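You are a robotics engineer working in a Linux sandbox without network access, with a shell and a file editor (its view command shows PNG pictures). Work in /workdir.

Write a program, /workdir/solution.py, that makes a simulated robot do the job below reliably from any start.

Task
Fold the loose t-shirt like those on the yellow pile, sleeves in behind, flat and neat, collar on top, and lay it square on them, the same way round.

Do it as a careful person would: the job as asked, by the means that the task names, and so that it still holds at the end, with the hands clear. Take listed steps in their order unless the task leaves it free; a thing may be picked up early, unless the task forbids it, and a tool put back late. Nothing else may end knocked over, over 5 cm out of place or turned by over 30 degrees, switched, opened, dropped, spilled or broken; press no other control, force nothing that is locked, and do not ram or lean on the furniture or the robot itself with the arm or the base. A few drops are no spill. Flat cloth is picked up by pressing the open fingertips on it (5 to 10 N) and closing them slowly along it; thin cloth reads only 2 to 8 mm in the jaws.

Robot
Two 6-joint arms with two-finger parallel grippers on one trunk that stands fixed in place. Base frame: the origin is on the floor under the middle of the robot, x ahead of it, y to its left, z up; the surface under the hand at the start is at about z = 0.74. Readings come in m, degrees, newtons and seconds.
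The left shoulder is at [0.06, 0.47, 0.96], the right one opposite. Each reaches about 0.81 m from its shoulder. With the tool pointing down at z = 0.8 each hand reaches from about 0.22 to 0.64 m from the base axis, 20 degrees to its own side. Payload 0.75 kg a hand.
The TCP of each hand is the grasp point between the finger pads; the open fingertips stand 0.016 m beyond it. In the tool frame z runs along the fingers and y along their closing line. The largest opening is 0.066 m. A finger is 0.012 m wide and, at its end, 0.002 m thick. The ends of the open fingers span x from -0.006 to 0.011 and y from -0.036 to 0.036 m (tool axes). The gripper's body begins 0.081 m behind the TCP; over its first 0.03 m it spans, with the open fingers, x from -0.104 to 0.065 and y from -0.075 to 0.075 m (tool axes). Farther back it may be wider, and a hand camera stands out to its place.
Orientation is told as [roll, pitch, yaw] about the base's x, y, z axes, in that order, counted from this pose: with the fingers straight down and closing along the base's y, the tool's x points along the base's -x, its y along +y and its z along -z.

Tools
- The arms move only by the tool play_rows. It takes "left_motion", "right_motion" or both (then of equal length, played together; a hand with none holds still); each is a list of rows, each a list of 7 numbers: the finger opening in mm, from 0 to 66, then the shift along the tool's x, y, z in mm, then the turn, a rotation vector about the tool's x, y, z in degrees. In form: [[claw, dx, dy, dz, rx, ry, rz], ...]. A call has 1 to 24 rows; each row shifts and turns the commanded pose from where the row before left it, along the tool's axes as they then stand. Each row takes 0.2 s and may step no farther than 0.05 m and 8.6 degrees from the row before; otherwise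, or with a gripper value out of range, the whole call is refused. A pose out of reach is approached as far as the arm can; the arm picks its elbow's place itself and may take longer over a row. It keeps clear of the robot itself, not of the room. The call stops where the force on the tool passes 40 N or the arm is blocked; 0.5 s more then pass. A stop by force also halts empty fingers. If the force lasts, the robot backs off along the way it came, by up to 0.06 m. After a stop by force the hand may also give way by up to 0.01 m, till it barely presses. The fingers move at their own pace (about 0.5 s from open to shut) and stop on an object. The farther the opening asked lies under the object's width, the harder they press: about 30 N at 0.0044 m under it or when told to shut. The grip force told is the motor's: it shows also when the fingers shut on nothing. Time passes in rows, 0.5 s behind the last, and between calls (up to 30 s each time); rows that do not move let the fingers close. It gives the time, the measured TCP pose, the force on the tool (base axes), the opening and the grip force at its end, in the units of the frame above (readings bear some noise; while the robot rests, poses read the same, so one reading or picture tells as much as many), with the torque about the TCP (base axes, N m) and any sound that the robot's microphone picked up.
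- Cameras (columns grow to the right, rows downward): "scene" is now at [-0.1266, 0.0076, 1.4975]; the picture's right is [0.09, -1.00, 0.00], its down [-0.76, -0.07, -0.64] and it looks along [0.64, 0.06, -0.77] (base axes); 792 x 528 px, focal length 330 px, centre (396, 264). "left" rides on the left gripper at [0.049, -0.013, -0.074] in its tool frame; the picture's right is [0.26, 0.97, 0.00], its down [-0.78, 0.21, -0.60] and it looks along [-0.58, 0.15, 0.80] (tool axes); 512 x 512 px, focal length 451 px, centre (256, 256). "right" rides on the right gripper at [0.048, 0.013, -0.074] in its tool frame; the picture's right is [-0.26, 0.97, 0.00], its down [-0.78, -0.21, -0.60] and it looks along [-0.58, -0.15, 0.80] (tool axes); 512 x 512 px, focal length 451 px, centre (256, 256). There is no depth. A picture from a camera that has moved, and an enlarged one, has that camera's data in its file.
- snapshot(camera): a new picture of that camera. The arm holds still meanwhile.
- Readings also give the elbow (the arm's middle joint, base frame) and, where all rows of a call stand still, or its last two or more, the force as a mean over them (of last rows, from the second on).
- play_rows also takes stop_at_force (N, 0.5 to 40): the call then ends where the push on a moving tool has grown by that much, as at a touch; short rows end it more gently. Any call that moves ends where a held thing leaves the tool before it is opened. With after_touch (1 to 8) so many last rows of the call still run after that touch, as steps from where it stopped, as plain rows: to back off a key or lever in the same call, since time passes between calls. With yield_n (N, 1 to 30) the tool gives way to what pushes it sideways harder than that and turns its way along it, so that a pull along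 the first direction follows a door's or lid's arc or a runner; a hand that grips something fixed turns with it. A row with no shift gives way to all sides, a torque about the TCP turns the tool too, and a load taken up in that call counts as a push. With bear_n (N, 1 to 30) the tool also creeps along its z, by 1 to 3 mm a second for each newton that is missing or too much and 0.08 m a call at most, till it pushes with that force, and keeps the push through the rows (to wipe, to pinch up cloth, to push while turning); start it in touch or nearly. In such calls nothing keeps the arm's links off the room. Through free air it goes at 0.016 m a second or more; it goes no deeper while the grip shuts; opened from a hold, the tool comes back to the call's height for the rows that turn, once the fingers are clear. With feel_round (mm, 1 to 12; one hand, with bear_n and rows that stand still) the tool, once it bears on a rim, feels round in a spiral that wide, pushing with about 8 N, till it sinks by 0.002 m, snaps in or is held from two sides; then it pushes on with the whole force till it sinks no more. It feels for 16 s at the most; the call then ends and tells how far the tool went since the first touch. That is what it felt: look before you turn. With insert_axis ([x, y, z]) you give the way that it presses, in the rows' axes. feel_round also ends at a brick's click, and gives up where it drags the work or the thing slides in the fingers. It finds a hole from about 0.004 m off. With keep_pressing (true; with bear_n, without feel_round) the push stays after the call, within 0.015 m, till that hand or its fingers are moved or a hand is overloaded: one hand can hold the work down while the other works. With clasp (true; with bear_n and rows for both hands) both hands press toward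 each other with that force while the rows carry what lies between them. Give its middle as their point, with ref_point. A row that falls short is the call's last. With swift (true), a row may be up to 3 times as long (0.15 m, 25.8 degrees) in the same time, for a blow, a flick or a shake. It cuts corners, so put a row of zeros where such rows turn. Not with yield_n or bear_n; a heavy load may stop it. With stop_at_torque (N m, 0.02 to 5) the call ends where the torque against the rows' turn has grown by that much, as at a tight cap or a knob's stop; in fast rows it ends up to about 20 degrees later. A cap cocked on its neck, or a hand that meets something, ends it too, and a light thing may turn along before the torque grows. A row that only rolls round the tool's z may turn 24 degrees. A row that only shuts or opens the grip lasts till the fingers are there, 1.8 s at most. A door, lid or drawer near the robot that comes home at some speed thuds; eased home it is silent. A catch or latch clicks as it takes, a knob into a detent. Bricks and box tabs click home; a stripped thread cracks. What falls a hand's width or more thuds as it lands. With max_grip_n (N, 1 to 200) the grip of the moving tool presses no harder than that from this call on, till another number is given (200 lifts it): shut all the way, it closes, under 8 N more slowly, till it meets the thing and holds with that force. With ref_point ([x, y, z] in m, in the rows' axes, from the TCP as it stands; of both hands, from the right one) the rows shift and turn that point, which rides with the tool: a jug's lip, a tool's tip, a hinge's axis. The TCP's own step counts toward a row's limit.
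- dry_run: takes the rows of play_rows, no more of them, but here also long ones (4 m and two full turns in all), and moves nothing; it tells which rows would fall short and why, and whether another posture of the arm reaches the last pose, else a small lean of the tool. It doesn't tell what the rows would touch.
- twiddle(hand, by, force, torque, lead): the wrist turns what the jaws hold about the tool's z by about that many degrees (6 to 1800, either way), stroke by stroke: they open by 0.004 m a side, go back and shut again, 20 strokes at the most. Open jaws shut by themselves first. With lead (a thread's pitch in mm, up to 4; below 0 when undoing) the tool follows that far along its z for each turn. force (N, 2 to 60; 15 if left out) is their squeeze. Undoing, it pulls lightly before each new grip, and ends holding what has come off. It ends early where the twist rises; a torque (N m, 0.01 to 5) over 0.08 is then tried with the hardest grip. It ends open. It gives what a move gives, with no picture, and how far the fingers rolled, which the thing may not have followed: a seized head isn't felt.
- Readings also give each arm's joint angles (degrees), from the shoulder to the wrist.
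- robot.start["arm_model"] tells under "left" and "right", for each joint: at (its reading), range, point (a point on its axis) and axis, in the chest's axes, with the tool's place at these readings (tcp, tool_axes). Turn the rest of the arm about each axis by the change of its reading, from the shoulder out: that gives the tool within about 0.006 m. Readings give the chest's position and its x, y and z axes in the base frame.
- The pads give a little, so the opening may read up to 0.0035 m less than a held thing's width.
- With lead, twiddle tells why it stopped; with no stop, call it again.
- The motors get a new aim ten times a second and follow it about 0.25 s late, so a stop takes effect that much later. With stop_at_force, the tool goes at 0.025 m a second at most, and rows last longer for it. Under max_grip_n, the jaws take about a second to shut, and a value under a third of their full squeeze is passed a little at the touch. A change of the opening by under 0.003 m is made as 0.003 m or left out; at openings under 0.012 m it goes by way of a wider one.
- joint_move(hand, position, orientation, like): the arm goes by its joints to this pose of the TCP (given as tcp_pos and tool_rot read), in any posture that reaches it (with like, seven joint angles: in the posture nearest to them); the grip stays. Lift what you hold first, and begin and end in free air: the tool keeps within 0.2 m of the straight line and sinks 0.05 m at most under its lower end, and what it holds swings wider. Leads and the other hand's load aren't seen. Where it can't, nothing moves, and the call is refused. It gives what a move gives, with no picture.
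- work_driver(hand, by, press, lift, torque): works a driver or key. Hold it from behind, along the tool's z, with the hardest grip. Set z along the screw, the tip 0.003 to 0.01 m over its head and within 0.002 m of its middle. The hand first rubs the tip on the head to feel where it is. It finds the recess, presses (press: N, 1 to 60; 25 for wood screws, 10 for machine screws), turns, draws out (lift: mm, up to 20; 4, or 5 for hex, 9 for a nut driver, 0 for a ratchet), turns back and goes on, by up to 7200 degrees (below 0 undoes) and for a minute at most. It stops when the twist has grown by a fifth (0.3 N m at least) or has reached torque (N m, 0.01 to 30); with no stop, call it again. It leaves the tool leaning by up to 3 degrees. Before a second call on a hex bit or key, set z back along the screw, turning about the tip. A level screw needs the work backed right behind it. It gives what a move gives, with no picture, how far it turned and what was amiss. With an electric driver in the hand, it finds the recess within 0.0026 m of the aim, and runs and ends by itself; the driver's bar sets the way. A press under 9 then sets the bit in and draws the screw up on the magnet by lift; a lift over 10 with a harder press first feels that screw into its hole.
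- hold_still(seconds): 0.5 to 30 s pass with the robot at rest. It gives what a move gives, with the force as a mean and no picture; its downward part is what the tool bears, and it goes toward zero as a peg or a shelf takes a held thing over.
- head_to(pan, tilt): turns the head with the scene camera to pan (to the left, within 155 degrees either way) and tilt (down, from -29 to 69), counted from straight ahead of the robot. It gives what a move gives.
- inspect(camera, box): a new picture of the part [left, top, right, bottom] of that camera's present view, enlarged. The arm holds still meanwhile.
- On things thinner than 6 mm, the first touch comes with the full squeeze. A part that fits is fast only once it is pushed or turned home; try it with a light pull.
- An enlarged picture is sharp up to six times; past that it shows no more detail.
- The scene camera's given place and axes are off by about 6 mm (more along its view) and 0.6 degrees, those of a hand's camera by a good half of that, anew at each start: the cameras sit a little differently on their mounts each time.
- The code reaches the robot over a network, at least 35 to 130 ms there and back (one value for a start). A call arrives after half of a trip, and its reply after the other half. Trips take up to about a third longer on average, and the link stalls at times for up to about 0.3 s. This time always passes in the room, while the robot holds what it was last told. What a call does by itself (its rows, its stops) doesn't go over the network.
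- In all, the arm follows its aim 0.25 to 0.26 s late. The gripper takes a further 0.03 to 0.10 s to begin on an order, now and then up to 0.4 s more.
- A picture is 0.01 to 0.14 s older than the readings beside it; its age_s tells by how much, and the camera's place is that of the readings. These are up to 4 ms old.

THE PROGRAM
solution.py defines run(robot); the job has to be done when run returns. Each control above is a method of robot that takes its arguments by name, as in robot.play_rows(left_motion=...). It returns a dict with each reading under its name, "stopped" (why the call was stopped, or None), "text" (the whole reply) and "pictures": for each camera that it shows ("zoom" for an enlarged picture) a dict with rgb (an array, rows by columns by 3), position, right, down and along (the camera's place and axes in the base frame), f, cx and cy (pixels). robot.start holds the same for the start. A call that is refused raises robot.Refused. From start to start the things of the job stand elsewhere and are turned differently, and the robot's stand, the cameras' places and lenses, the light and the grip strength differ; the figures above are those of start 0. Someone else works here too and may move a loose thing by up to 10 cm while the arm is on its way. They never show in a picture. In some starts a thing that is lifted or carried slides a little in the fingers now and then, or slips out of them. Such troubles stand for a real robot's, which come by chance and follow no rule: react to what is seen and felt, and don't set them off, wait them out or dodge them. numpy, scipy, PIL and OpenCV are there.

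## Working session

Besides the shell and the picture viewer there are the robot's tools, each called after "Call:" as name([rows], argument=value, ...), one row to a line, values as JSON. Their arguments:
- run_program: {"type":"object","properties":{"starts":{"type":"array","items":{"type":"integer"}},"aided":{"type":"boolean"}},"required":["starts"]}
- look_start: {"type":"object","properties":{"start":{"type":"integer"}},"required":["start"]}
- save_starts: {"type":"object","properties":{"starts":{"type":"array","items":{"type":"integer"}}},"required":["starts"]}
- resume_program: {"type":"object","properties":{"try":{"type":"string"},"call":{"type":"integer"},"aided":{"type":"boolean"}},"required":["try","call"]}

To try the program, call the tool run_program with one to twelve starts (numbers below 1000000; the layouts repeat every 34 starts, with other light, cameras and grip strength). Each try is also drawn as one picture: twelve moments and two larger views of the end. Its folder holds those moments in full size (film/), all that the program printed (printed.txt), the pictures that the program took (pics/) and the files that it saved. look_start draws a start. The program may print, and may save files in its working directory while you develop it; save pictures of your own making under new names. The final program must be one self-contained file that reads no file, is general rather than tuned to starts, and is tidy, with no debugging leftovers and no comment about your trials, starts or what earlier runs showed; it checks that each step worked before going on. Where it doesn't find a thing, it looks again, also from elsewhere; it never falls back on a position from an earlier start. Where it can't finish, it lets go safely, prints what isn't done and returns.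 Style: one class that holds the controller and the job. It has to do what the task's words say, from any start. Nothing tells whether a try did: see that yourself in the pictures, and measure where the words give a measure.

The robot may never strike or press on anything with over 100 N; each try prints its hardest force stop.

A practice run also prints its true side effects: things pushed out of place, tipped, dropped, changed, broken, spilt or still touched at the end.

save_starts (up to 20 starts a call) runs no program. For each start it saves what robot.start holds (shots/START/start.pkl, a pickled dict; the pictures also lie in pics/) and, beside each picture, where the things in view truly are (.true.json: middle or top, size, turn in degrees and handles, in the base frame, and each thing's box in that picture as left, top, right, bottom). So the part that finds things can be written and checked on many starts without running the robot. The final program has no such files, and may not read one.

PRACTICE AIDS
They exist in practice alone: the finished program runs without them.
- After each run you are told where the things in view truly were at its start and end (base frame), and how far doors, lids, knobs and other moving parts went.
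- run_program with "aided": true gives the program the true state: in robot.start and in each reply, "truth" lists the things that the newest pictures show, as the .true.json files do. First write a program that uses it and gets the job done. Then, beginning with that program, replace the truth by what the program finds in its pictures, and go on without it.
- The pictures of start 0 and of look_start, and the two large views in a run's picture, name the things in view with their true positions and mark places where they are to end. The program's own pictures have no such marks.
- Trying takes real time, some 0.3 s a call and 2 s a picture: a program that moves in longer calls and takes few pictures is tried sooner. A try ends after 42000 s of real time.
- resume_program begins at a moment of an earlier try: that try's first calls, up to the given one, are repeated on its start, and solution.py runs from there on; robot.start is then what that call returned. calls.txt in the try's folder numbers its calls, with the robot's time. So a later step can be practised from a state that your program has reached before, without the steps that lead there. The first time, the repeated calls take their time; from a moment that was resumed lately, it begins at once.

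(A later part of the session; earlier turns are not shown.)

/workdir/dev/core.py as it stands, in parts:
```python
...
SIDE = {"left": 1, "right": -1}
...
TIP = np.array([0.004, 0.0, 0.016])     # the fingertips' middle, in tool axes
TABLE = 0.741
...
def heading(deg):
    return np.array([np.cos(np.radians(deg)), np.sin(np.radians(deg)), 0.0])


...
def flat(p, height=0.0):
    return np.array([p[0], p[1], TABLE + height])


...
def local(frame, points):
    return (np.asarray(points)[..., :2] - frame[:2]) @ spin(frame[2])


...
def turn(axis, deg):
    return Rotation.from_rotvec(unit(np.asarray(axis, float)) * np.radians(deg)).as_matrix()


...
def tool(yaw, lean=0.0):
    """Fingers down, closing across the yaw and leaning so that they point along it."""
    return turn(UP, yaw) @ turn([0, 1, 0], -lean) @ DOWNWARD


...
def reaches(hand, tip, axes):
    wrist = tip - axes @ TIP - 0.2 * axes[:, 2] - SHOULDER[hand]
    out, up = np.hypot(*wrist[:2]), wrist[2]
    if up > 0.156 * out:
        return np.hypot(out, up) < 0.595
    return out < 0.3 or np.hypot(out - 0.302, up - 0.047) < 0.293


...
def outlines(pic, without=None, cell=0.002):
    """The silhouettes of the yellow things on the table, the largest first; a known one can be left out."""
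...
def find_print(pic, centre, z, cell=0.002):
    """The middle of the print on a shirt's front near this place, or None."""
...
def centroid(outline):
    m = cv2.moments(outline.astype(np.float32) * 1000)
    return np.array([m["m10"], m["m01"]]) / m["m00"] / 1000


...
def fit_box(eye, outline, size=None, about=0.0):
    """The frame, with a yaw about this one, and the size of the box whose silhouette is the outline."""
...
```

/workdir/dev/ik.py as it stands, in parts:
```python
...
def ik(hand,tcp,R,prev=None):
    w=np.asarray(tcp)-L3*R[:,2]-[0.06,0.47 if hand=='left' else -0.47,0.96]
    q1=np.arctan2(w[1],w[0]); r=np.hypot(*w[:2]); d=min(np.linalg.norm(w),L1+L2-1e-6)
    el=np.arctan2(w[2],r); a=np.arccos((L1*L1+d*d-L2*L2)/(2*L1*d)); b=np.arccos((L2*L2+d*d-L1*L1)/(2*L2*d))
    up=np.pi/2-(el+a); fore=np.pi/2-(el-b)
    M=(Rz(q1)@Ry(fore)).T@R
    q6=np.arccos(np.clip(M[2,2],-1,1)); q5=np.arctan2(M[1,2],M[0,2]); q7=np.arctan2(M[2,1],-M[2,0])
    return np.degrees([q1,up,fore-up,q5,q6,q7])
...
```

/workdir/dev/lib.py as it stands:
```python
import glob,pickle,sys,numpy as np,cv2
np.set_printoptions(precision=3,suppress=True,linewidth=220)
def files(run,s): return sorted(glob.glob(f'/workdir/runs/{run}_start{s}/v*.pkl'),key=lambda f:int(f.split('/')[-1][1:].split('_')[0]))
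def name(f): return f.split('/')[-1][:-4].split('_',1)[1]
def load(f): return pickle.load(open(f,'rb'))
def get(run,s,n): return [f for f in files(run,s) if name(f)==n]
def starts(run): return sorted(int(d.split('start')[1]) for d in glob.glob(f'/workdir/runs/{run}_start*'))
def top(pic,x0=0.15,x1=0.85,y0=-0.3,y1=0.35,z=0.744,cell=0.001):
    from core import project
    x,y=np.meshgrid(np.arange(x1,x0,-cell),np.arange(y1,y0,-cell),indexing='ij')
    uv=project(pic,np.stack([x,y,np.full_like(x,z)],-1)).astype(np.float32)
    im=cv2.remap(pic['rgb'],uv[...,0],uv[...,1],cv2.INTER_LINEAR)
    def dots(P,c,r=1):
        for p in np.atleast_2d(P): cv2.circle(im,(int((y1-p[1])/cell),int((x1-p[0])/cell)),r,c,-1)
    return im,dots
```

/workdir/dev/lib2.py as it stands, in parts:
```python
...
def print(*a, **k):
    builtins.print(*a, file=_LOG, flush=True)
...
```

```bash
cd /workdir; ls runs | sed 's/_start.*//' | uniq -c; ls runs/014_start1; grep -n "step lay_on_pile" -A70 runs/014_start1/log.txt | cut -c1-260
```

```text
      1 002
      4 003
      6 004
     10 005
     12 006
     12 007
     12 008
     12 009
     12 010
     12 011
     12 012
     12 013
     12 014
calls.txt
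film
film.png
log.txt
pics
printed.txt
solution.py
v01_Alook.pkl
v02_Aabove_left.pkl
v03_Aabove_right.pkl
v04_Ahover.pkl
v05_Alook.pkl
v06_Ahover.pkl
v07_Aabove_left.pkl
v08_Aabove_right.pkl
v09_Apressed_left.pkl
v10_Apressed_right.pkl
v11_Apinched_left.pkl
v12_Apinched_right.pkl
v13_Aheld.pkl
v14_Alook.pkl
v15_Blook.pkl
v16_Bhover.pkl
v17_Blook.pkl
v18_Bhover.pkl
v19_Babove_left.pkl
v20_Babove_right.pkl
v21_Bpressed_left.pkl
v22_Bpressed_right.pkl
v23_Bpinched_left.pkl
v24_Bpinched_right.pkl
v25_Bheld.pkl
v26_Bheld.pkl
v27_Bheld.pkl
v28_Blook.pkl
v29_Hlook.pkl
v30_Hhover.pkl
v31_Hlook.pkl
v32_Hhover.pkl
v33_Habove_left.pkl
v34_Habove_right.pkl
v35_Hpressed_left.pkl
v36_Hpressed_right.pkl
v37_Hpinched_left.pkl
v38_Hpinched_right.pkl
v39_Hheld.pkl
v40_Hheld.pkl
v41_Hlook.pkl
v42_Llook.pkl
v43_Lhover.pkl
v44_Llook.pkl
v45_Lhover.pkl
v46_Llook.pkl
v47_Lhover.pkl
v48_Labove_left.pkl
v49_Labove_right.pkl
v50_Lpressed_left.pkl
v51_Lpressed_right.pkl
v52_Lpinched_left.pkl
v53_Lpinched_right.pkl
v54_Llift.pkl
v55_Llifted_left.pkl
v56_Llifted_right.pkl
v57_Lhang.pkl
v58_Lhang.pkl
v59_Lheld.pkl
v60_Lheld.pkl
v61_Lheld.pkl
v62_Llast.pkl
v63_Plook.pkl
v64_Phover.pkl
v65_Plook.pkl
v66_Phover.pkl
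v67_Plook.pkl
v68_Phover.pkl
v69_Plook.pkl
v70_Phover.pkl
v71_Plook.pkl
137:#### step lay_on_pile
138-  #78 n=2 l:[0.281 0.489 1.043] e=[ 1 -1 -2] F=[ 5 -1  2] g=38.4 r:[ 0.304 -0.298  1.031] e=[ 4  2 -4] F=[3 2 1] g=37.5 
139-== v42 Llook call=79 t=149 real=3890
140-   truth {'centre': [0.51, 0.008, 0.752], 'corners': [[0.409, 0.097, 0.758], [0.413, -0.081, 0.758], [0.619, -0.082, 0.747], [0.617, 0.099, 0.746]], 'top_z': 0.783, 'own_corners': [[0.607, -0.015, 0.748], [0.606, 0.038, 0.746], [0.536, -0.038, 0.752], [0.5
141-   piles [([0.481, 0.433, 0.792], 4), ([0.487, 0.43, 0.771], 5), ([0.493, 0.434, 0.75], 2)]
142-pile [ 0.493  0.414 -0.084] [0.188 0.164 0.061]
143-folded [ 0.527 -0.005 -0.116] [-106.3   86.7 -104.6  -86.7  104.4  -89.4  106.5   89.4]
144-bring [   0.104    0.156 -180.116]
145-  #80 n=18 r:[0.504 0.012 0.789] e=[1 1 3] F=[-7 -8  0] g=62.4 
146-== v43 Lhover call=81 t=153 real=3901
147-moved 0 881
148-  #82 n=24 r:[ 0.424 -0.082  0.749] e=[ 4 14 16] F=[ 4  8 14] g=61.9 
149-  #83 n=22 r:[ 0.417 -0.145  0.81 ] e=[ -3   0 -16] F=[ 0  1 -2] g=62.4 
150-  #84 n=8 l:[0.278 0.49  1.043] e=[-2  0 -2] F=[ 0 -1  0] g=38.4 r:[ 0.303 -0.298  1.031] e=[ 3  2 -4] F=[3 2 2] g=37.8 
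151-== v44 Llook call=85 t=166 real=4443
152-   truth {'centre': [0.415, -0.135, 0.751], 'corners': [[0.301, -0.218, 0.745], [0.509, -0.23, 0.759], [0.517, -0.054, 0.757], [0.313, -0.037, 0.747]], 'top_z': 0.779, 'own_corners': [[0.318, -0.106, 0.746], [0.317, -0.159, 0.745], [0.391, -0.088, 0.752], 
153-   piles [([0.481, 0.433, 0.792], 4), ([0.487, 0.43, 0.771], 5), ([0.493, 0.434, 0.75], 2)]
154-pile [ 0.493  0.414 -0.148] [0.188 0.164 0.061]
155-folded [  0.418  -0.146 174.78 ] [-117.5   85.2 -111.9  -85.3  114.1  -90.5  115.3   90.6]
156-bring [-0.006  0.015 -5.22 ]
157-bring pile [ 0.093  0.264 11.852]
158-  #86 n=8 l:[0.483 0.422 0.833] e=[ 1 -2  6] F=[2 0 2] g=62.2 
159-== v45 Lhover call=87 t=169 real=4451
160-moved 2 971
161-  #88 n=1 l:[0.484 0.422 0.824] e=[ 2 -2  5] F=[2 0 2] g=62.2 
162-  #89 n=1 l:[0.484 0.422 0.816] e=[ 1 -2  5] F=[1 0 2] g=62.2 
163-  #90 n=1 l:[0.484 0.421 0.809] e=[ 2 -3  4] F=[1 0 2] g=62.2 
164-  #91 n=1 l:[0.484 0.42  0.802] e=[ 2 -4  5] F=[2 0 2] g=62.2 
165-  #92 n=1 l:[0.485 0.42  0.798] e=[ 3 -4  8] F=[2 0 5] g=62.2 
166-  #93 n=1 l:[0.486 0.42  0.797] e=[ 4 -4 14] F=[-3 -2  7] g=62.2 ['stopped in row 1 (left hand): the force on the tool passed its limit at 40 N (the readings are from after the stop); the commanded pose is now the measured one']
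167-top 0.056042653242544094 0.04229604991961644
168-  #94 n=20 l:[0.386 0.165 0.859] e=[ -3   6 -18] F=[-1  0 -3] g=62.2 
169-  #95 n=10 l:[0.278 0.49  1.039] e=[-2  0 -6] F=[ 1  0 -3] g=37.5 r:[ 0.302 -0.3    1.031] e=[ 2  0 -4] F=[ 1  0 -1] g=37.8 
170-== v46 Llook call=96 t=182 real=4525
171-   truth {'centre': [0.415, -0.135, 0.751], 'corners': [[0.301, -0.218, 0.745], [0.509, -0.23, 0.759], [0.517, -0.054, 0.757], [0.313, -0.037, 0.747]], 'top_z': 0.779, 'own_corners': [[0.318, -0.106, 0.746], [0.317, -0.159, 0.745], [0.391, -0.088, 0.752], 
172-   piles [([0.391, 0.18, 0.792], -10), ([0.393, 0.166, 0.771], -9)]
173-pile [  0.402   0.164 -12.394] [0.188 0.164 0.061]
174-bring pile [ 0.002  0.015 -0.394]
175-  #97 n=15 l:[ 0.319 -0.059  0.776] e=[ 2  5 -1] F=[-1  3  2] g=58.0 r:[ 0.31  -0.182  0.778] e=[2 3 1] F=[-1  1  1] g=56.8 
176-== v47 Lhover call=98 t=186 real=4540
177-moved 1 693
178-aim left 62 [6.8 7.9] [-4.  17.8] 1.0
179-tips left 0.0010000000000000356 [-5.736 -1.484  0.   ]
180-aim right 57 [  7.  -13.8] [-6.5  2.1] 1.0
181-tips right -0.01799999999999998 [-4.77  21.523  0.   ]
182-  #101 n=5 l:[ 0.326 -0.071  0.75 ] e=[ 6  1 12] F=[-4 11 15] g=58.0 r:[ 0.319 -0.174  0.751] e=[ 6  9 13] F=[-6 -5 24] g=56.6 
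183-  #104 n=12 l:[ 0.329 -0.074  0.751] e=[ 9 -3 12] F=[ 1 -1 10] g=7.6 r:[ 0.322 -0.175  0.75 ] e=[9 7 8] F=[ 2 -1 11] g=7.6 
184-  #107 n=6 l:[ 0.35  -0.071  0.824] e=[ -5   5 -27] F=[-1 -3 -2] g=7.0 r:[ 0.339 -0.184  0.836] e=[ -5   1 -15] F=[ 0  3 -4] g=6.4 
185-== v54 Llift call=108 t=206 real=5406
186-   truth {'centre': [0.398, -0.139, 0.774], 'corners': [[0.311, -0.216, 0.837], [0.483, -0.235, 0.754], [0.493, -0.059, 0.755], [0.339, -0.047, 0.805]], 'top_z': 0.854, 'own_corners': [[0.343, -0.108, 0.837], [0.333, -0.168, 0.845], [0.37, -0.091, 0.772], 
187-   piles [([0.393, 0.166, 0.771], -9), ([0.391, 0.18, 0.792], -10), ([0.4, 0.172, 0.75], -12)]
188-  #111 n=7 l:[ 0.335 -0.075  0.992] e=[  0  -1 -29] F=[ 0 -1 -3] g=7.0 r:[ 0.324 -0.183  1.006] e=[  0   0 -15] F=[ 0  2 -4] g=6.2 
189-== v57 Lhang call=112 t=208 real=5517
190-   truth {'centre': [0.33, -0.14, 0.911], 'corners': [[0.296, -0.212, 0.992], [0.337, -0.238, 0.837], [0.372, -0.067, 0.834], [0.321, -0.049, 0.964]], 'top_z': 1.024, 'own_corners': [[0.331, -0.11, 1.004], [0.32, -0.166, 1.015], [0.328, -0.089, 0.932], [0.
191-   piles [([0.391, 0.18, 0.792], -10), ([0.393, 0.166, 0.771], -9), ([0.4, 0.172, 0.75], -12)]
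192-  #113 n=14 l:[0.28  0.256 0.966] e=[2 0 3] F=[0 0 2] g=7.0 r:[0.251 0.151 0.962] e=[0 1 0] F=[1 2 2] g=6.2 
193-== v58 Lhang call=114 t=212 real=5664
194-   truth {'centre': [0.268, 0.202, 0.876], 'corners': [[0.22, 0.126, 0.943], [0.277, 0.111, 0.801], [0.341, 0.267, 0.818], [0.276, 0.287, 0.893]], 'top_z': 0.983, 'own_corners': [[0.27, 0.219, 0.977], [0.249, 0.169, 0.971], [0.27, 0.251, 0.901], [0.258, 0.
195-   piles [([0.391, 0.18, 0.792], -10), ([0.393, 0.166, 0.771], -9), ([0.4, 0.172, 0.75], -12)]
196-  #115 n=14 l:[0.441 0.219 0.84 ] e=[-3 -1  3] F=[-4  0  1] g=7.0 r:[0.412 0.115 0.833] e=[-5  1 -4] F=[-5 -4  2] g=6.2 
197-== v59 Lheld call=116 t=215 real=5849
198-   truth {'centre': [0.364, 0.178, 0.819], 'corners': [[0.255, 0.117, 0.808], [0.415, 0.08, 0.81], [0.45, 0.244, 0.828], [0.315, 0.284, 0.826]], 'top_z': 0.857, 'own_corners': [[0.43, 0.181, 0.852], [0.41, 0.132, 0.843], [0.397, 0.222, 0.815], [0.375, 0.11
199-   piles [([0.391, 0.18, 0.792], -10), ([0.393, 0.166, 0.771], -9), ([0.4, 0.172, 0.75], -12)]
200-miss [0.362 0.173] u 35.0 [43.6 -0.1]
201-  #117 n=4 l:[0.472 0.213 0.834] e=[-1 -1  1] F=[-6  1  2] g=7.0 r:[0.441 0.11  0.829] e=[-5  3 -4] F=[-6 -7  1] g=6.2 
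202-== v60 Lheld call=118 t=217 real=5925
203-   truth {'centre': [0.384, 0.176, 0.817], 'corners': [[0.271, 0.116, 0.812], [0.442, 0.079, 0.826], [0.481, 0.237, 0.82], [0.327, 0.284, 0.821]], 'top_z': 0.851, 'own_corners': [[0.46, 0.175, 0.844], [0.438, 0.127, 0.837], [0.42, 0.218, 0.815], [0.393, 0.
204-   piles [([0.391, 0.18, 0.792], -10), ([0.393, 0.166, 0.771], -9), ([0.4, 0.172, 0.75], -12)]
205-miss [0.382 0.169] u 65.0 [23.  -0.3]
206-  #119 n=3 l:[0.495 0.208 0.835] e=[-1 -1  2] F=[-7  1  1] g=7.0 r:[0.464 0.106 0.828] e=[-5  4 -4] F=[-7 -8  1] g=6.2 
207-== v61 Lheld call=120 t=218 real=5985
```

```bash
cd /workdir/dev; python3 rows.py 014 400 1,14,0,9 Llook:-1@0.15 Llift@0.2 Lhang@0.2 Plook@0.18 2>&1 | tail -3
```

```text
(no output)
```

View /workdir/view/a.png

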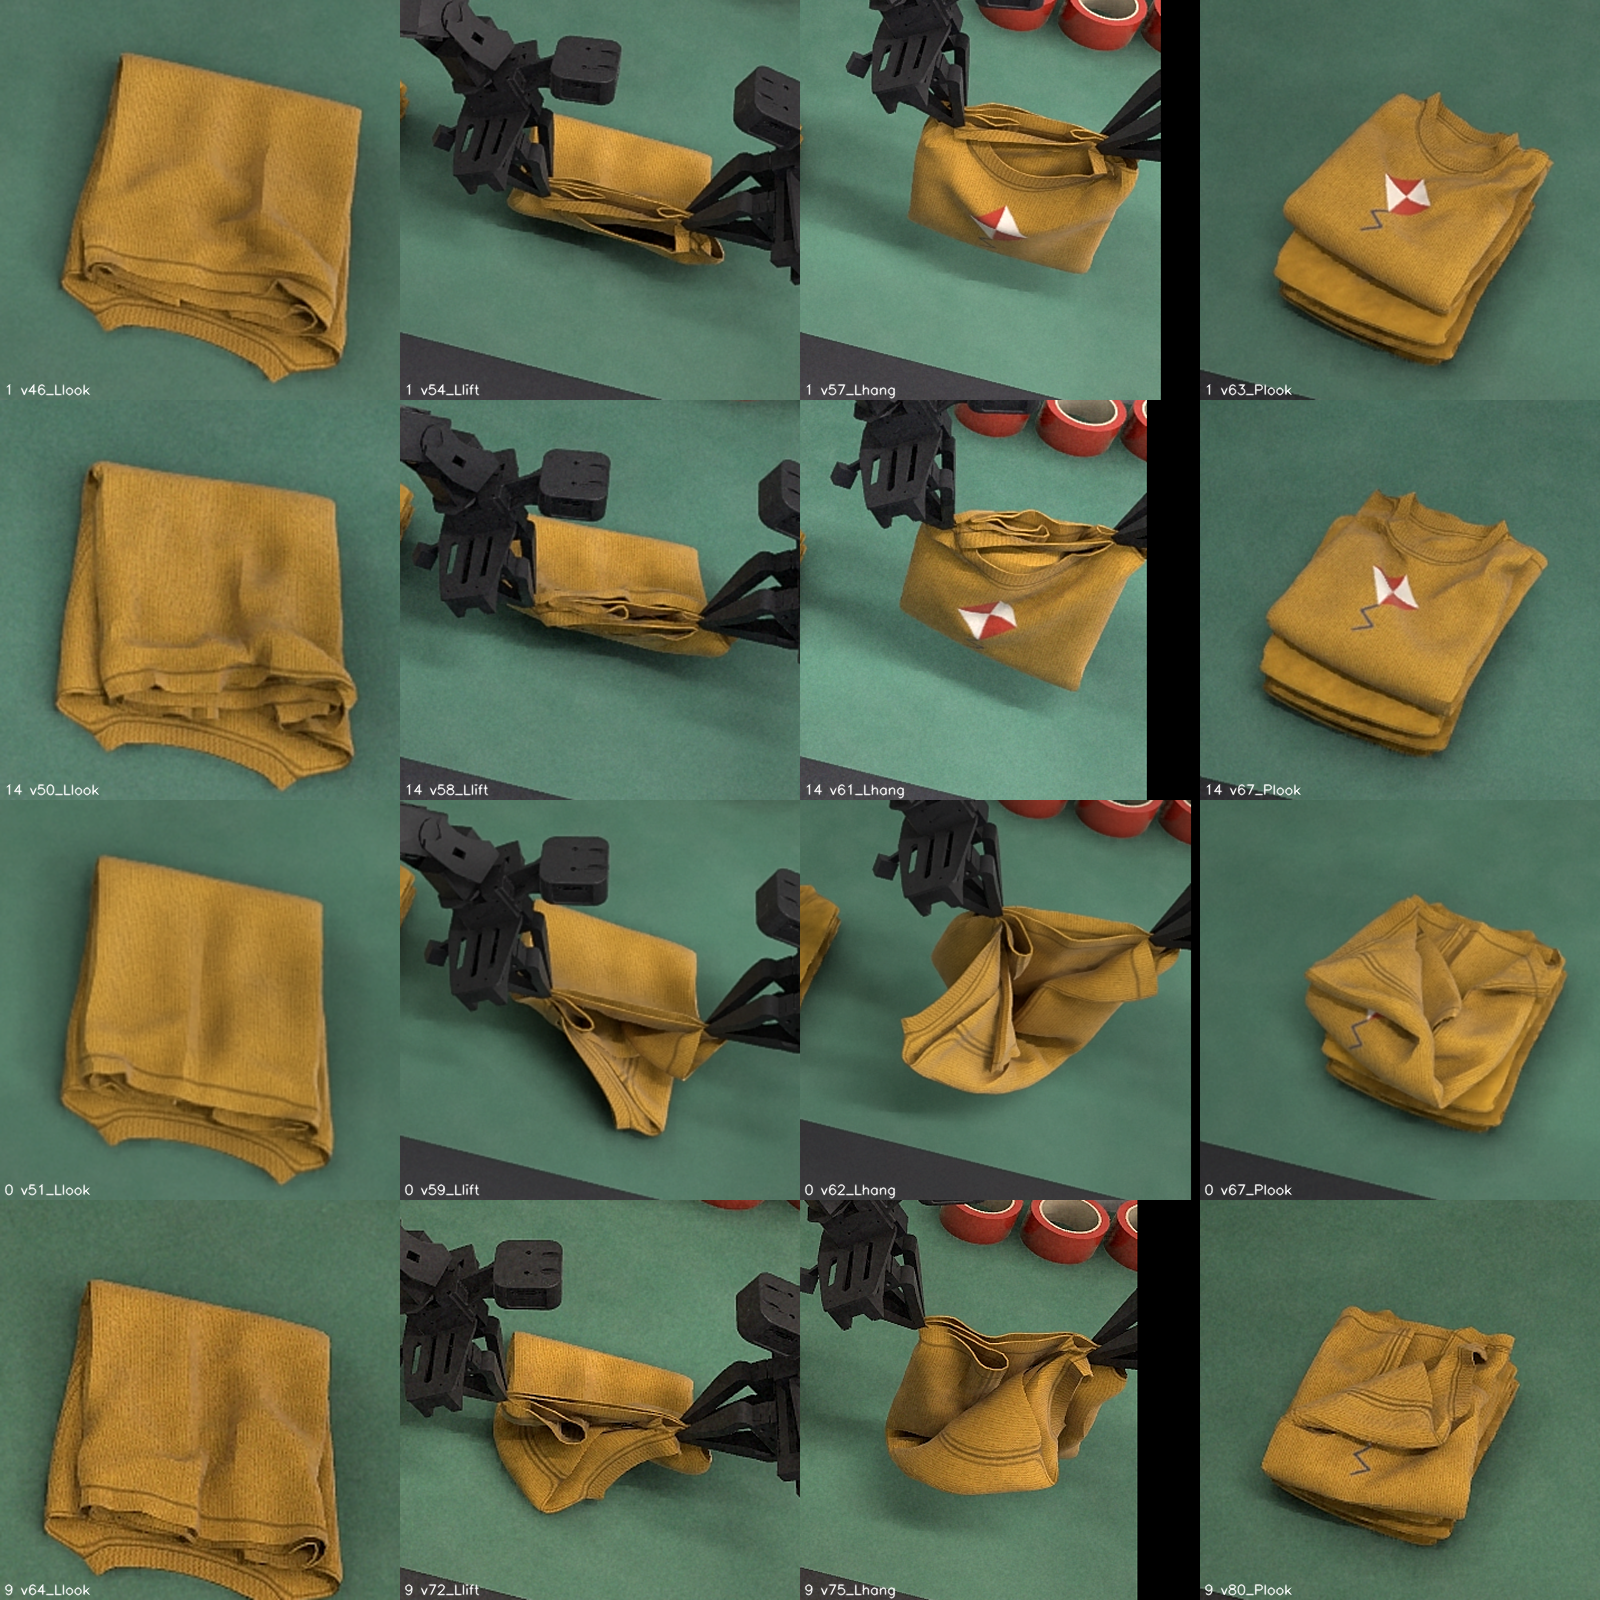

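```bash
cd /workdir/dev; cat > t30.py <<'E'
from ik import *; from core import *
np.set_printoptions(precision=0,suppress=True,linewidth=200)
for x,y in ((.33,-.14),(.36,-.135),(.39,-.135),(.36,-.11)):
    for diag in (18,34,45):
      for lean in (25,37):
        o=[]
        for h,s in SIDE.items():
            R=turn(heading(180-diag*s+90),6)@tool(-(90+diag)*s,lean); tip=flat((x,y+.078*s)); o.append((ik(h,tip-R@TIP,R),reaches(h,tip,R)))
        print(x,y,diag,lean,*o[0],*o[1])
E
python3 t30.py; python3 - <<'E'
import pickle
s=pickle.load(open('/workdir/shots/0/start.pkl','rb'))
for h in ('left','right'): print([j['range'] for j in s['arm_model'][h]['joints']] if 'joints' in s['arm_model'][h] else s['arm_model'][h])
E
grep -n "shoulder_bites" -A16 job10.py | head -80
```

```text
0.33 -0.14 18 25 [-58.  63.  60. -25.  39.  68.] True [  30.   38.  115.   58.   28. -132.] True
0.33 -0.14 18 37 [-54.  62.  67. -52.  34.  96.] True [  23.   42.  116.   73.   38. -152.] True
0.33 -0.14 34 25 [-56.  67.  53. -28.  49.  86.] True [  29.   40.  110.   47.   36. -136.] True
0.33 -0.14 34 37 [-52.  67.  57. -47.  49. 104.] True [  23.   45.  108.   57.   47. -150.] True
0.33 -0.14 45 25 [-55.  70.  46. -28.  57.  95.] True [  29.   42.  106.   41.   42. -140.] True
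0.33 -0.14 45 37 [-51.  72.  47. -43.  60. 108.] True [  23.   47.  102.   48.   53. -151.] True
0.36 -0.135 18 25 [-55.  65.  55. -25.  42.  70.] True [  29.   40.  109.   52.   30. -126.] True
0.36 -0.135 18 37 [-51.  64.  62. -49.  37.  95.] True [  22.   44.  109.   67.   40. -146.] True
0.36 -0.135 34 25 [-53.  69.  46. -27.  53.  87.] True [  28.   43.  103.   43.   39. -133.] True
0.36 -0.135 34 37 [-49.  70.  50. -45.  53. 103.] True [  22.   48.  100.   53.   50. -146.] True
0.36 -0.135 45 25 [-52.  73.  38. -27.  62.  96.] True [  27.   45.   99.   37.   45. -138.] True
0.36 -0.135 45 37 [-48.  76.  38. -41.  64. 107.] True [  22.   50.   94.   45.   56. -147.] True
0.39 -0.135 18 25 [-52.  69.  47. -24.  47.  71.] True [  26.   43.  102.   47.   34. -123.] True
0.39 -0.135 18 37 [-49.  68.  55. -46.  42.  92.] True [  20.   47.  102.   62.   43. -141.] True
0.39 -0.135 34 25 [-51.  74.  37. -26.  59.  86.] True [  26.   46.   96.   39.   43. -130.] True
0.39 -0.135 34 37 [-47.  75.  40. -42.  58. 100.] True [  20.   50.   93.   49.   53. -143.] True
0.39 -0.135 45 25 [-50.  80.  25. -26.  69.  95.] False [  26.   48.   92.   35.   49. -136.] True
0.39 -0.135 45 37 [-46.  83.  24. -39.  71. 103.] False [  21.   53.   87.   42.   60. -145.] True
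0.36 -0.11 18 25 [-53.  62.  63. -27.  39.  75.] True [  32.   42.  106.   51.   30. -121.] True
0.36 -0.11 18 37 [-49.  61.  69. -53.  36. 101.] True [  26.   45.  107.   68.   39. -143.] True
0.36 -0.11 34 25 [-52.  65.  55. -29.  50.  91.] True [  31.   44.  100.   42.   39. -129.] True
0.36 -0.11 34 37 [-47.  66.  58. -47.  51. 108.] True [  25.   49.   98.   54.   49. -143.] True
0.36 -0.11 45 25 [-51.  69.  48. -29.  58. 100.] True [  31.   46.   96.   37.   45. -134.] True
0.36 -0.11 45 37 [-47.  71.  48. -43.  62. 112.] True [  25.   51.   92.   46.   56. -144.] True
{'at': [49.7, 3.93, 0.0, 83.27, -0.03, 93.39, 49.6], 'range': [[-175.0, 175.0], [-104.0, 70.0], [0.0, 0.0], [2.0, 178.0], [-175.0, 175.0], [-105.0, 126.0], [-175.0, 175.0]], 'point': [[0.06, 0.47, -0.048], [0.06, 0.47, 0.0], [0.06, 0.47, 0.0], [0.1117, 0.409, 0.2952], [0.2409, 0.2567, 0.305], [0.3055, 0.1805, 0.3099], [0.3048, 0.1813, 0.2052]], 'axis': [[0.0, 0.0, -1.0], [0.7627, 0.6467, 0.0], [0.0, 0.0, 0.0], [0.7627, 0.6467, 0.0], [-0.646, 0.7618, -0.0489], [0.7627, 0.6468, 0.0005], [0.0062, -0.0081, 0.9999]], 'slides': [False, False, False, False, False, False, False], 'tcp': [0.3043, 0.1821, 0.1102], 'tool_axes': [[-1.0, 0.001, 0.0054], [0.001, 1.0, 0.0081], [-0.0054, 0.0081, -1.0]]}
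{'at': [60.5, 16.82, 0.0, 69.51, 0.05, 94.49, 60.41], 'range': [[-175.0, 175.0], [-104.0, 70.0], [0.0, 0.0], [2.0, 178.0], [-175.0, 175.0], [-105.0, 126.0], [-175.0, 175.0]], 'point': [[0.06, -0.47, -0.0481], [0.06, -0.47, 0.0], [0.06, -0.47, 0.0], [0.1308, -0.3448, 0.2699], [0.2291, -0.1711, 0.2827], [0.2782, -0.0843, 0.2891], [0.2774, -0.0855, 0.1844]], 'axis': [[0.0, 0.0, 1.0], [-0.8704, 0.4924, 0.0], [0.0, 0.0, 0.0], [-0.8704, 0.4924, 0.0], [0.4914, 0.8686, 0.064], [-0.8704, 0.4923, 0.0009], [-0.0078, -0.012, -0.9999]], 'slides': [False, False, False, False, False, False, False], 'tcp': [0.2767, -0.0867, 0.0894], 'tool_axes': [[-1.0, -0.0009, 0.007], [-0.001, 0.9999, -0.012], [-0.007, -0.012, -0.9999]]}
227:    def shoulder_bites(self, frame):
228-        """Bites beside the collar that reach far enough in to take the sleeves as well."""
229-        near = local(frame, self.outline)[:, 0].min()
230-        corners = {hand: local(frame, self.corner(place(frame, near + 0.025, 0.09 * s), frame[2] + 125 * s))
231-                   for hand, s in SIDE.items()}
232-        inner = max(u for u, _ in corners.values()) + 0.027
233-        bites = {hand: self.end_bite(frame, SIDE[hand] * max(abs(v) - 0.021, 0.056), top=0.008, dip=1.5, fine=True)
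234-                 for hand, (_, v) in corners.items()}
235-        for bite in bites.values():
236-            bite.depth = np.clip(inner - local(frame, bite.edge)[0], 0.035, 0.054)
237-            bite.width = bite.depth + 0.01
238-        self.note("corners", *[1000 * c for c in corners.values()], *[round(1000 * b.depth) for b in bites.values()])
239-        return bites
240-
241-    def aim(self, hand, bite, touching=False):
242-        """Set the bite by where the hand's own camera sees the cloth's edge; touching it, the height is known."""
243-        height = self.pose(hand)[0][2] - 0.003 if touching else TABLE + 0.002 + bite.top / 4
--
451:        bites = self.shoulder_bites(frame)
452-        uv = local(frame, self.outline)
453-        hem = np.median(uv[(np.abs(uv[:, 1]) < 0.03) & (uv[:, 0] > 0), 0])
454-        first, inner = np.mean([local(frame, [bite.middle, bite.inner])[:, 0] for bite in bites.values()], 0)
455-        depth = np.mean([bite.depth for bite in bites.values()])
456-        self.pinch(bites)
457-        held = {hand: (local(frame, bite.middle)[1] + SIDE[hand] * 0.003, bite.shift, self.goal[hand][1])
458-                for hand, bite in bites.items()}
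459-
460-        def station(u, height, aside=0.0, ahead=0.0, above=0.0):
461-            poses = {}
462-            for hand, (v, shift, axes) in held.items():
463-                v = SIDE[hand] * np.sqrt(v ** 2 - ahead ** 2 - above ** 2) + aside
464-                poses[hand] = place(frame, u + SIDE[hand] * ahead, v, height + SIDE[hand] * above) + shift, axes, 0
465-            return poses
466-
467-        self.carry([station(first + 0.02 * share, 0.21 * share) for share in np.linspace(0.1, 1, 10)])
```

```bash
cd /workdir/dev; cat t28.py; python3 t28.py 014; python3 rows.py 014 390 0,3,4,9 Hheld:0@0.5,0,0.8,0.25 Hheld:-1@0.5,0,0.76,0.2 Hlook:-1@0.15 Llook:-1@0.15
```

```text
from lib import *; from core import *
np.set_printoptions(precision=0,suppress=True,linewidth=200)
def pose(r,h):
    ax=Rotation.from_euler("xyz",r[h+"_tool_rot"],degrees=True).as_matrix()@DOWNWARD
    return r[h+'_tcp_pos']+ax@TIP,ax
run=sys.argv[1]
for s in starts(run):
    H=get(run,s,'Hheld')
    if len(H)<2: continue
    a,b=load(H[-2]),load(H[-1]); c,yaw=fit_corners(a['outline'],0); fr=np.r_[c.mean(0),yaw]; o=[]
    for d in (a,b):
        u,v=local(fr,border(d['pic'],TABLE+.006)).T; k=(abs(v)<.13)&(u<.2); top=u[k].max(); k&=(u>top-.1)&(u<top-.035)
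        o.append(1000*np.array([np.median(v[k&(v>.05)]) if (k&(v>.05)).any() else 0,np.median(v[k&(v<-.05)]) if (k&(v<-.05)).any() else 0]))
    t=[]
    for h in HANDS:
        tip,ax=pose(b['read'],h); e=find_tips(b['pic'],tip,ax); t.append(np.nan if e is None else 1000*(local(fr,tip)[1]-SIDE[h]*(e-.003)))
    print(s,'shoulders',o[0],o[1],'tips',np.array(t))
0 shoulders [ 86. -82.] [ 86. -83.] tips [ 58. -59.]
1 shoulders [ 91. -89.] [ 91. -89.] tips [ 59. -56.]
2 shoulders [ 84. -95.] [ 84. -96.] tips [ 58. -55.]
3 shoulders [ 86. -91.] [ 86. -93.] tips [ 56. -64.]
4 shoulders [ 86. -81.] [ 87. -87.] tips [ 78. -74.]
8 shoulders [ 87. -96.] [ 86. -97.] tips [ 69. -61.]
9 shoulders [ 84. -99.] [ 84. -99.] tips [ 75. -73.]
12 shoulders [ 88. -90.] [ 89. -91.] tips [ 61. -56.]
14 shoulders [ 87. -97.] [ 88. -98.] tips [ 60. -56.]
16 shoulders [ 83. -97.] [ 85. -97.] tips [ 65. -61.]
19 shoulders [ 87. -87.] [ 90. -87.] tips [ 72. -60.]
```

View /workdir/view/a.png

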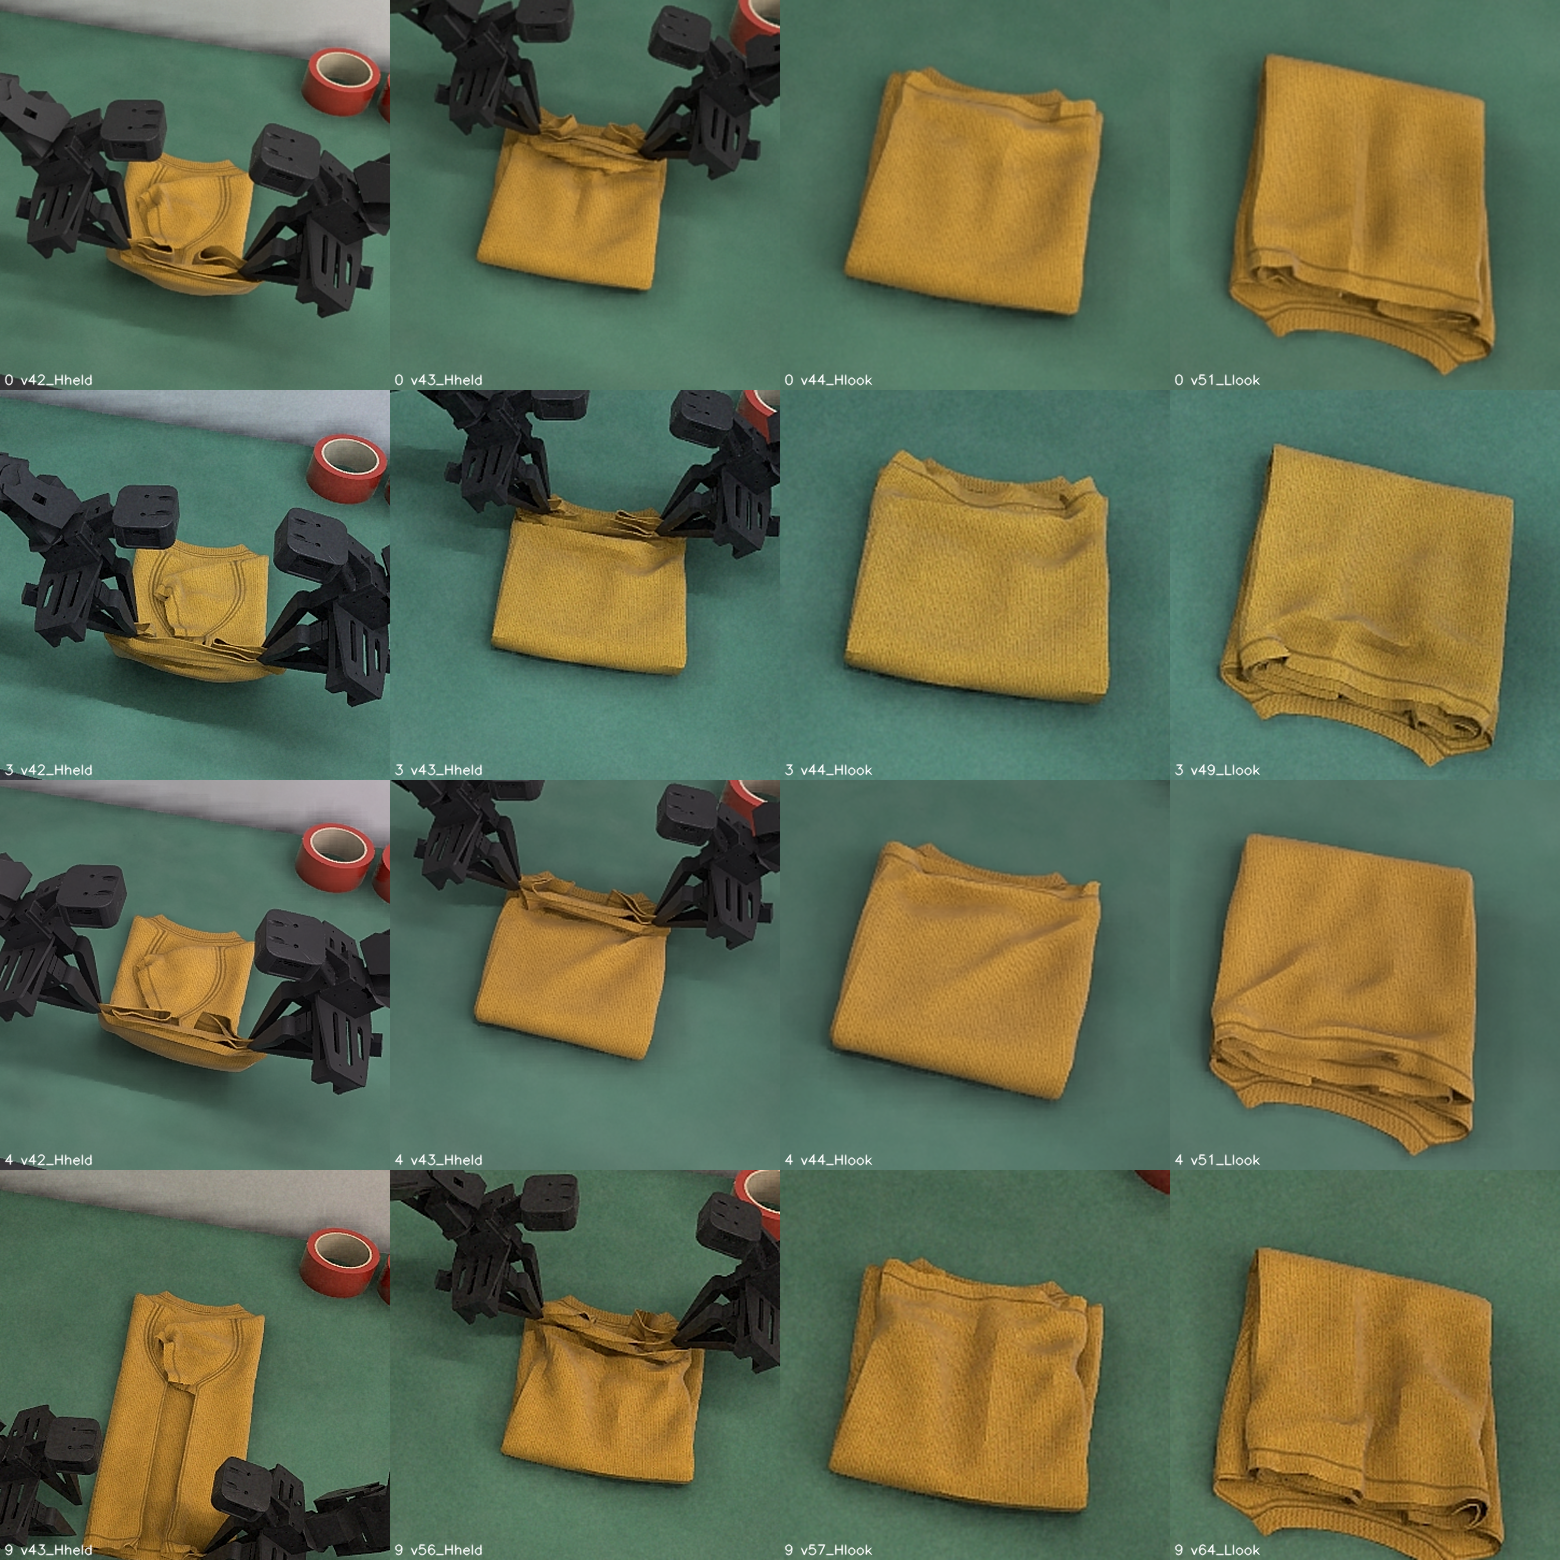

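```bash
cd /workdir/dev; cat > t31.py <<'E'
from lib import *; from core import *
np.set_printoptions(precision=0,suppress=True,linewidth=200)
run=sys.argv[1]
for s in starts(run):
    L=get(run,s,'Llook')
    if not L: continue
    d0=load(get(run,s,'Alook')[0]); o=outlines(d0['pic']); size=fit_box(d0['pic']['position'],o[1])[1]
    d=load(L[-1]); o=max(outlines(d['pic'])[:2],key=lambda c:centroid(c)[1]); fr,_=fit_box(d['pic']['position'],o,size,-12)
    m=find_print(d['pic'],fr,TABLE+size[2])
    P=sorted([p for p in d['truth'] if p['name']=='folded t-shirt'],key=lambda p:-p['centre'][2])
    out=[s,'size',1000*size,'print',None if m is None else 1000*local(fr,m),'truth',*[np.r_[1000*local(fr,np.array(p['centre'])),(p['yaw']-fr[2]+45)%90-45,1000*p['centre'][2]] for p in P[:1]]]
    Q=get(run,s,'Plook')
    if Q:
        e=load(Q[0]); t=[t for t in e['truth'] if 'loose' in t['name']]
        m=find_print(e['pic'],fr,TABLE+size[2]+.022)
        if t and P:
            tf=np.r_[P[0]['centre'][:2],fr[2]+(P[0]['yaw']-fr[2]+45)%90-45]
            out+=['| new print',None if m is None else 1000*local(fr,m),*1000*local(tf,np.array(t[0]['corners'])),'neck',1000*local(tf,np.array(t[0]['neck']))]
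    print(*out)
print(P[0])
E
python3 t31.py 014 | sed 's/\. */ /g; s/  */ /g'; python3 t31.py 013 | sed 's/\. */ /g; s/  */ /g'
```

```text
0 size [187 165 61 ] print [-14 4 ] truth [ -1 4 1 792 ] | new print None [-129 -48 ] [ 59 -95 ] [90 71 ] [-72 111 ] neck [ 4 87 ]
1 size [188 164 61 ] print [-15 3 ] truth [-14 13 2 792 ] | new print [7 4 ] [-85 -81 ] [ 117 -100 ] [140 64 ] [-57 94 ] neck [115 -20 ]
2 size [190 166 63 ] print [-14 4 ] truth
3 size [191 168 60 ] print [-15 4 ] truth [ -2 4 2 792 ] | new print None [-115 72 ] [ -91 -101 ] [117 -72 ] [103 80 ] neck [ 29 -59 ]
4 size [194 168 61 ] print [-15 3 ] truth [ -2 -9 1 792 ] | new print None [-185 -181 ] [ -59 -236 ] [84 63 ] [69 92 ] neck [-104 -210 ]
8 size [185 166 62 ] print [-13 2 ] truth [ 17 -6 2 792 ] | new print None [-137 43 ] [ -77 -117 ] [ 57 -78 ] [71 57 ] neck [ 11 -83 ]
9 size [188 167 62 ] print [-13 4 ] truth [ 23 5 1 792 ] | new print None [-101 -104 ] [101 -81 ] [75 87 ] [-127 70 ] neck [ 21 -66 ]
12 size [190 168 61 ] print [-13 4 ] truth [ 1 5 2 792 ] | new print None [-176 -188 ] [ -36 -236 ] [72 72 ] [ 0 106 ] neck [ -87 -212 ]
14 size [190 168 62 ] print [-13 4 ] truth
16 size [184 164 62 ] print [-13 2 ] truth [ 12 3 1 792 ] | new print None [-139 -44 ] [ 71 -108 ] [95 64 ] [-86 102 ] neck [ 6 81 ]
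19 size [187 170 62 ] print [-14 1 ] truth
0 size [187 165 61 ] print [-14 3 ] truth [ -4 5 2 792 ] | new print [-4 1 ] [-117 -80 ] [103 -91 ] [ 84 110 ] [-134 77 ] neck [105 1 ]
1 size [188 164 61 ] print [-14 3 ] truth [-13 15 2 792 ] | new print [17 -2 ] [-101 -86 ] [ 104 -112 ] [113 79 ] [-85 86 ] neck [117 -13 ]
2 size [190 167 63 ] print [-14 3 ] truth [ 6 -8 1 792 ] | new print [-7 7 ] [-118 -92 ] [ 88 -103 ] [ 83 108 ] [-109 78 ] neck [103 9 ]
3 size [191 168 60 ] print [-14 4 ] truth [ -1 4 2 792 ] | new print [ 3 -5 ] [-116 -68 ] [ 86 -115 ] [ 91 127 ] [-83 100 ] neck [111 -27 ]
5 size [191 167 63 ] print [-15 2 ] truth [ 6 -5 2 792 ] | new print [-28 -7 ] [ 14 -311 ] [ 227 -299 ] [ 205 -127 ] [ 7 -130 ] neck [ 3 -221 ]
8 size [184 166 62 ] print [-13 2 ] truth [ 14 -7 2 792 ] | new print [7 6 ] [-104 -82 ] [102 -97 ] [101 94 ] [-101 80 ] neck [109 3 ]
9 size [188 167 62 ] print [-14 4 ] truth [ 21 5 2 792 ] | new print [10 2 ] [-110 -85 ] [ 97 -115 ] [ 99 101 ] [-105 82 ] neck [115 -6 ]
12 size [189 167 62 ] print [-13 4 ] truth [ 1 5 2 792 ] | new print [-6 7 ] [-137 -72 ] [ 86 -92 ] [88 93 ] [-119 85 ] neck [97 -4 ]
14 size [190 168 62 ] print [-13 2 ] truth [ -3 4 1 792 ] | new print [-5 5 ] [-122 -80 ] [ 88 -101 ] [ 90 101 ] [-111 88 ] neck [102 0 ]
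16 size [185 164 61 ] print [-13 2 ] truth [ 11 3 1 792 ] | new print [11 4 ] [-100 -95 ] [113 -88 ] [ 96 112 ] [-107 80 ] neck [118 14 ]
19 size [187 170 63 ] print [-13 0 ] truth [ 13 -9 1 792 ] | new print [15 -2 ] [-106 -82 ] [ 99 -117 ] [ 99 118 ] [-92 90 ] neck [120 -9 ]
{'name': 'folded t-shirt', 'centre': [0 35, 0 194, 0 792], 'size': [0 189, 0 229, 0 021], 'yaw': -101 0, 'tilt': 0, 'foot_top_z': [0 782, 0 802]}Traceback (most recent call last):
  File "/workdir/dev/t31.py", line 20, in <module>
    print(P[0])
          ~^^^
IndexError: list index out of range
```

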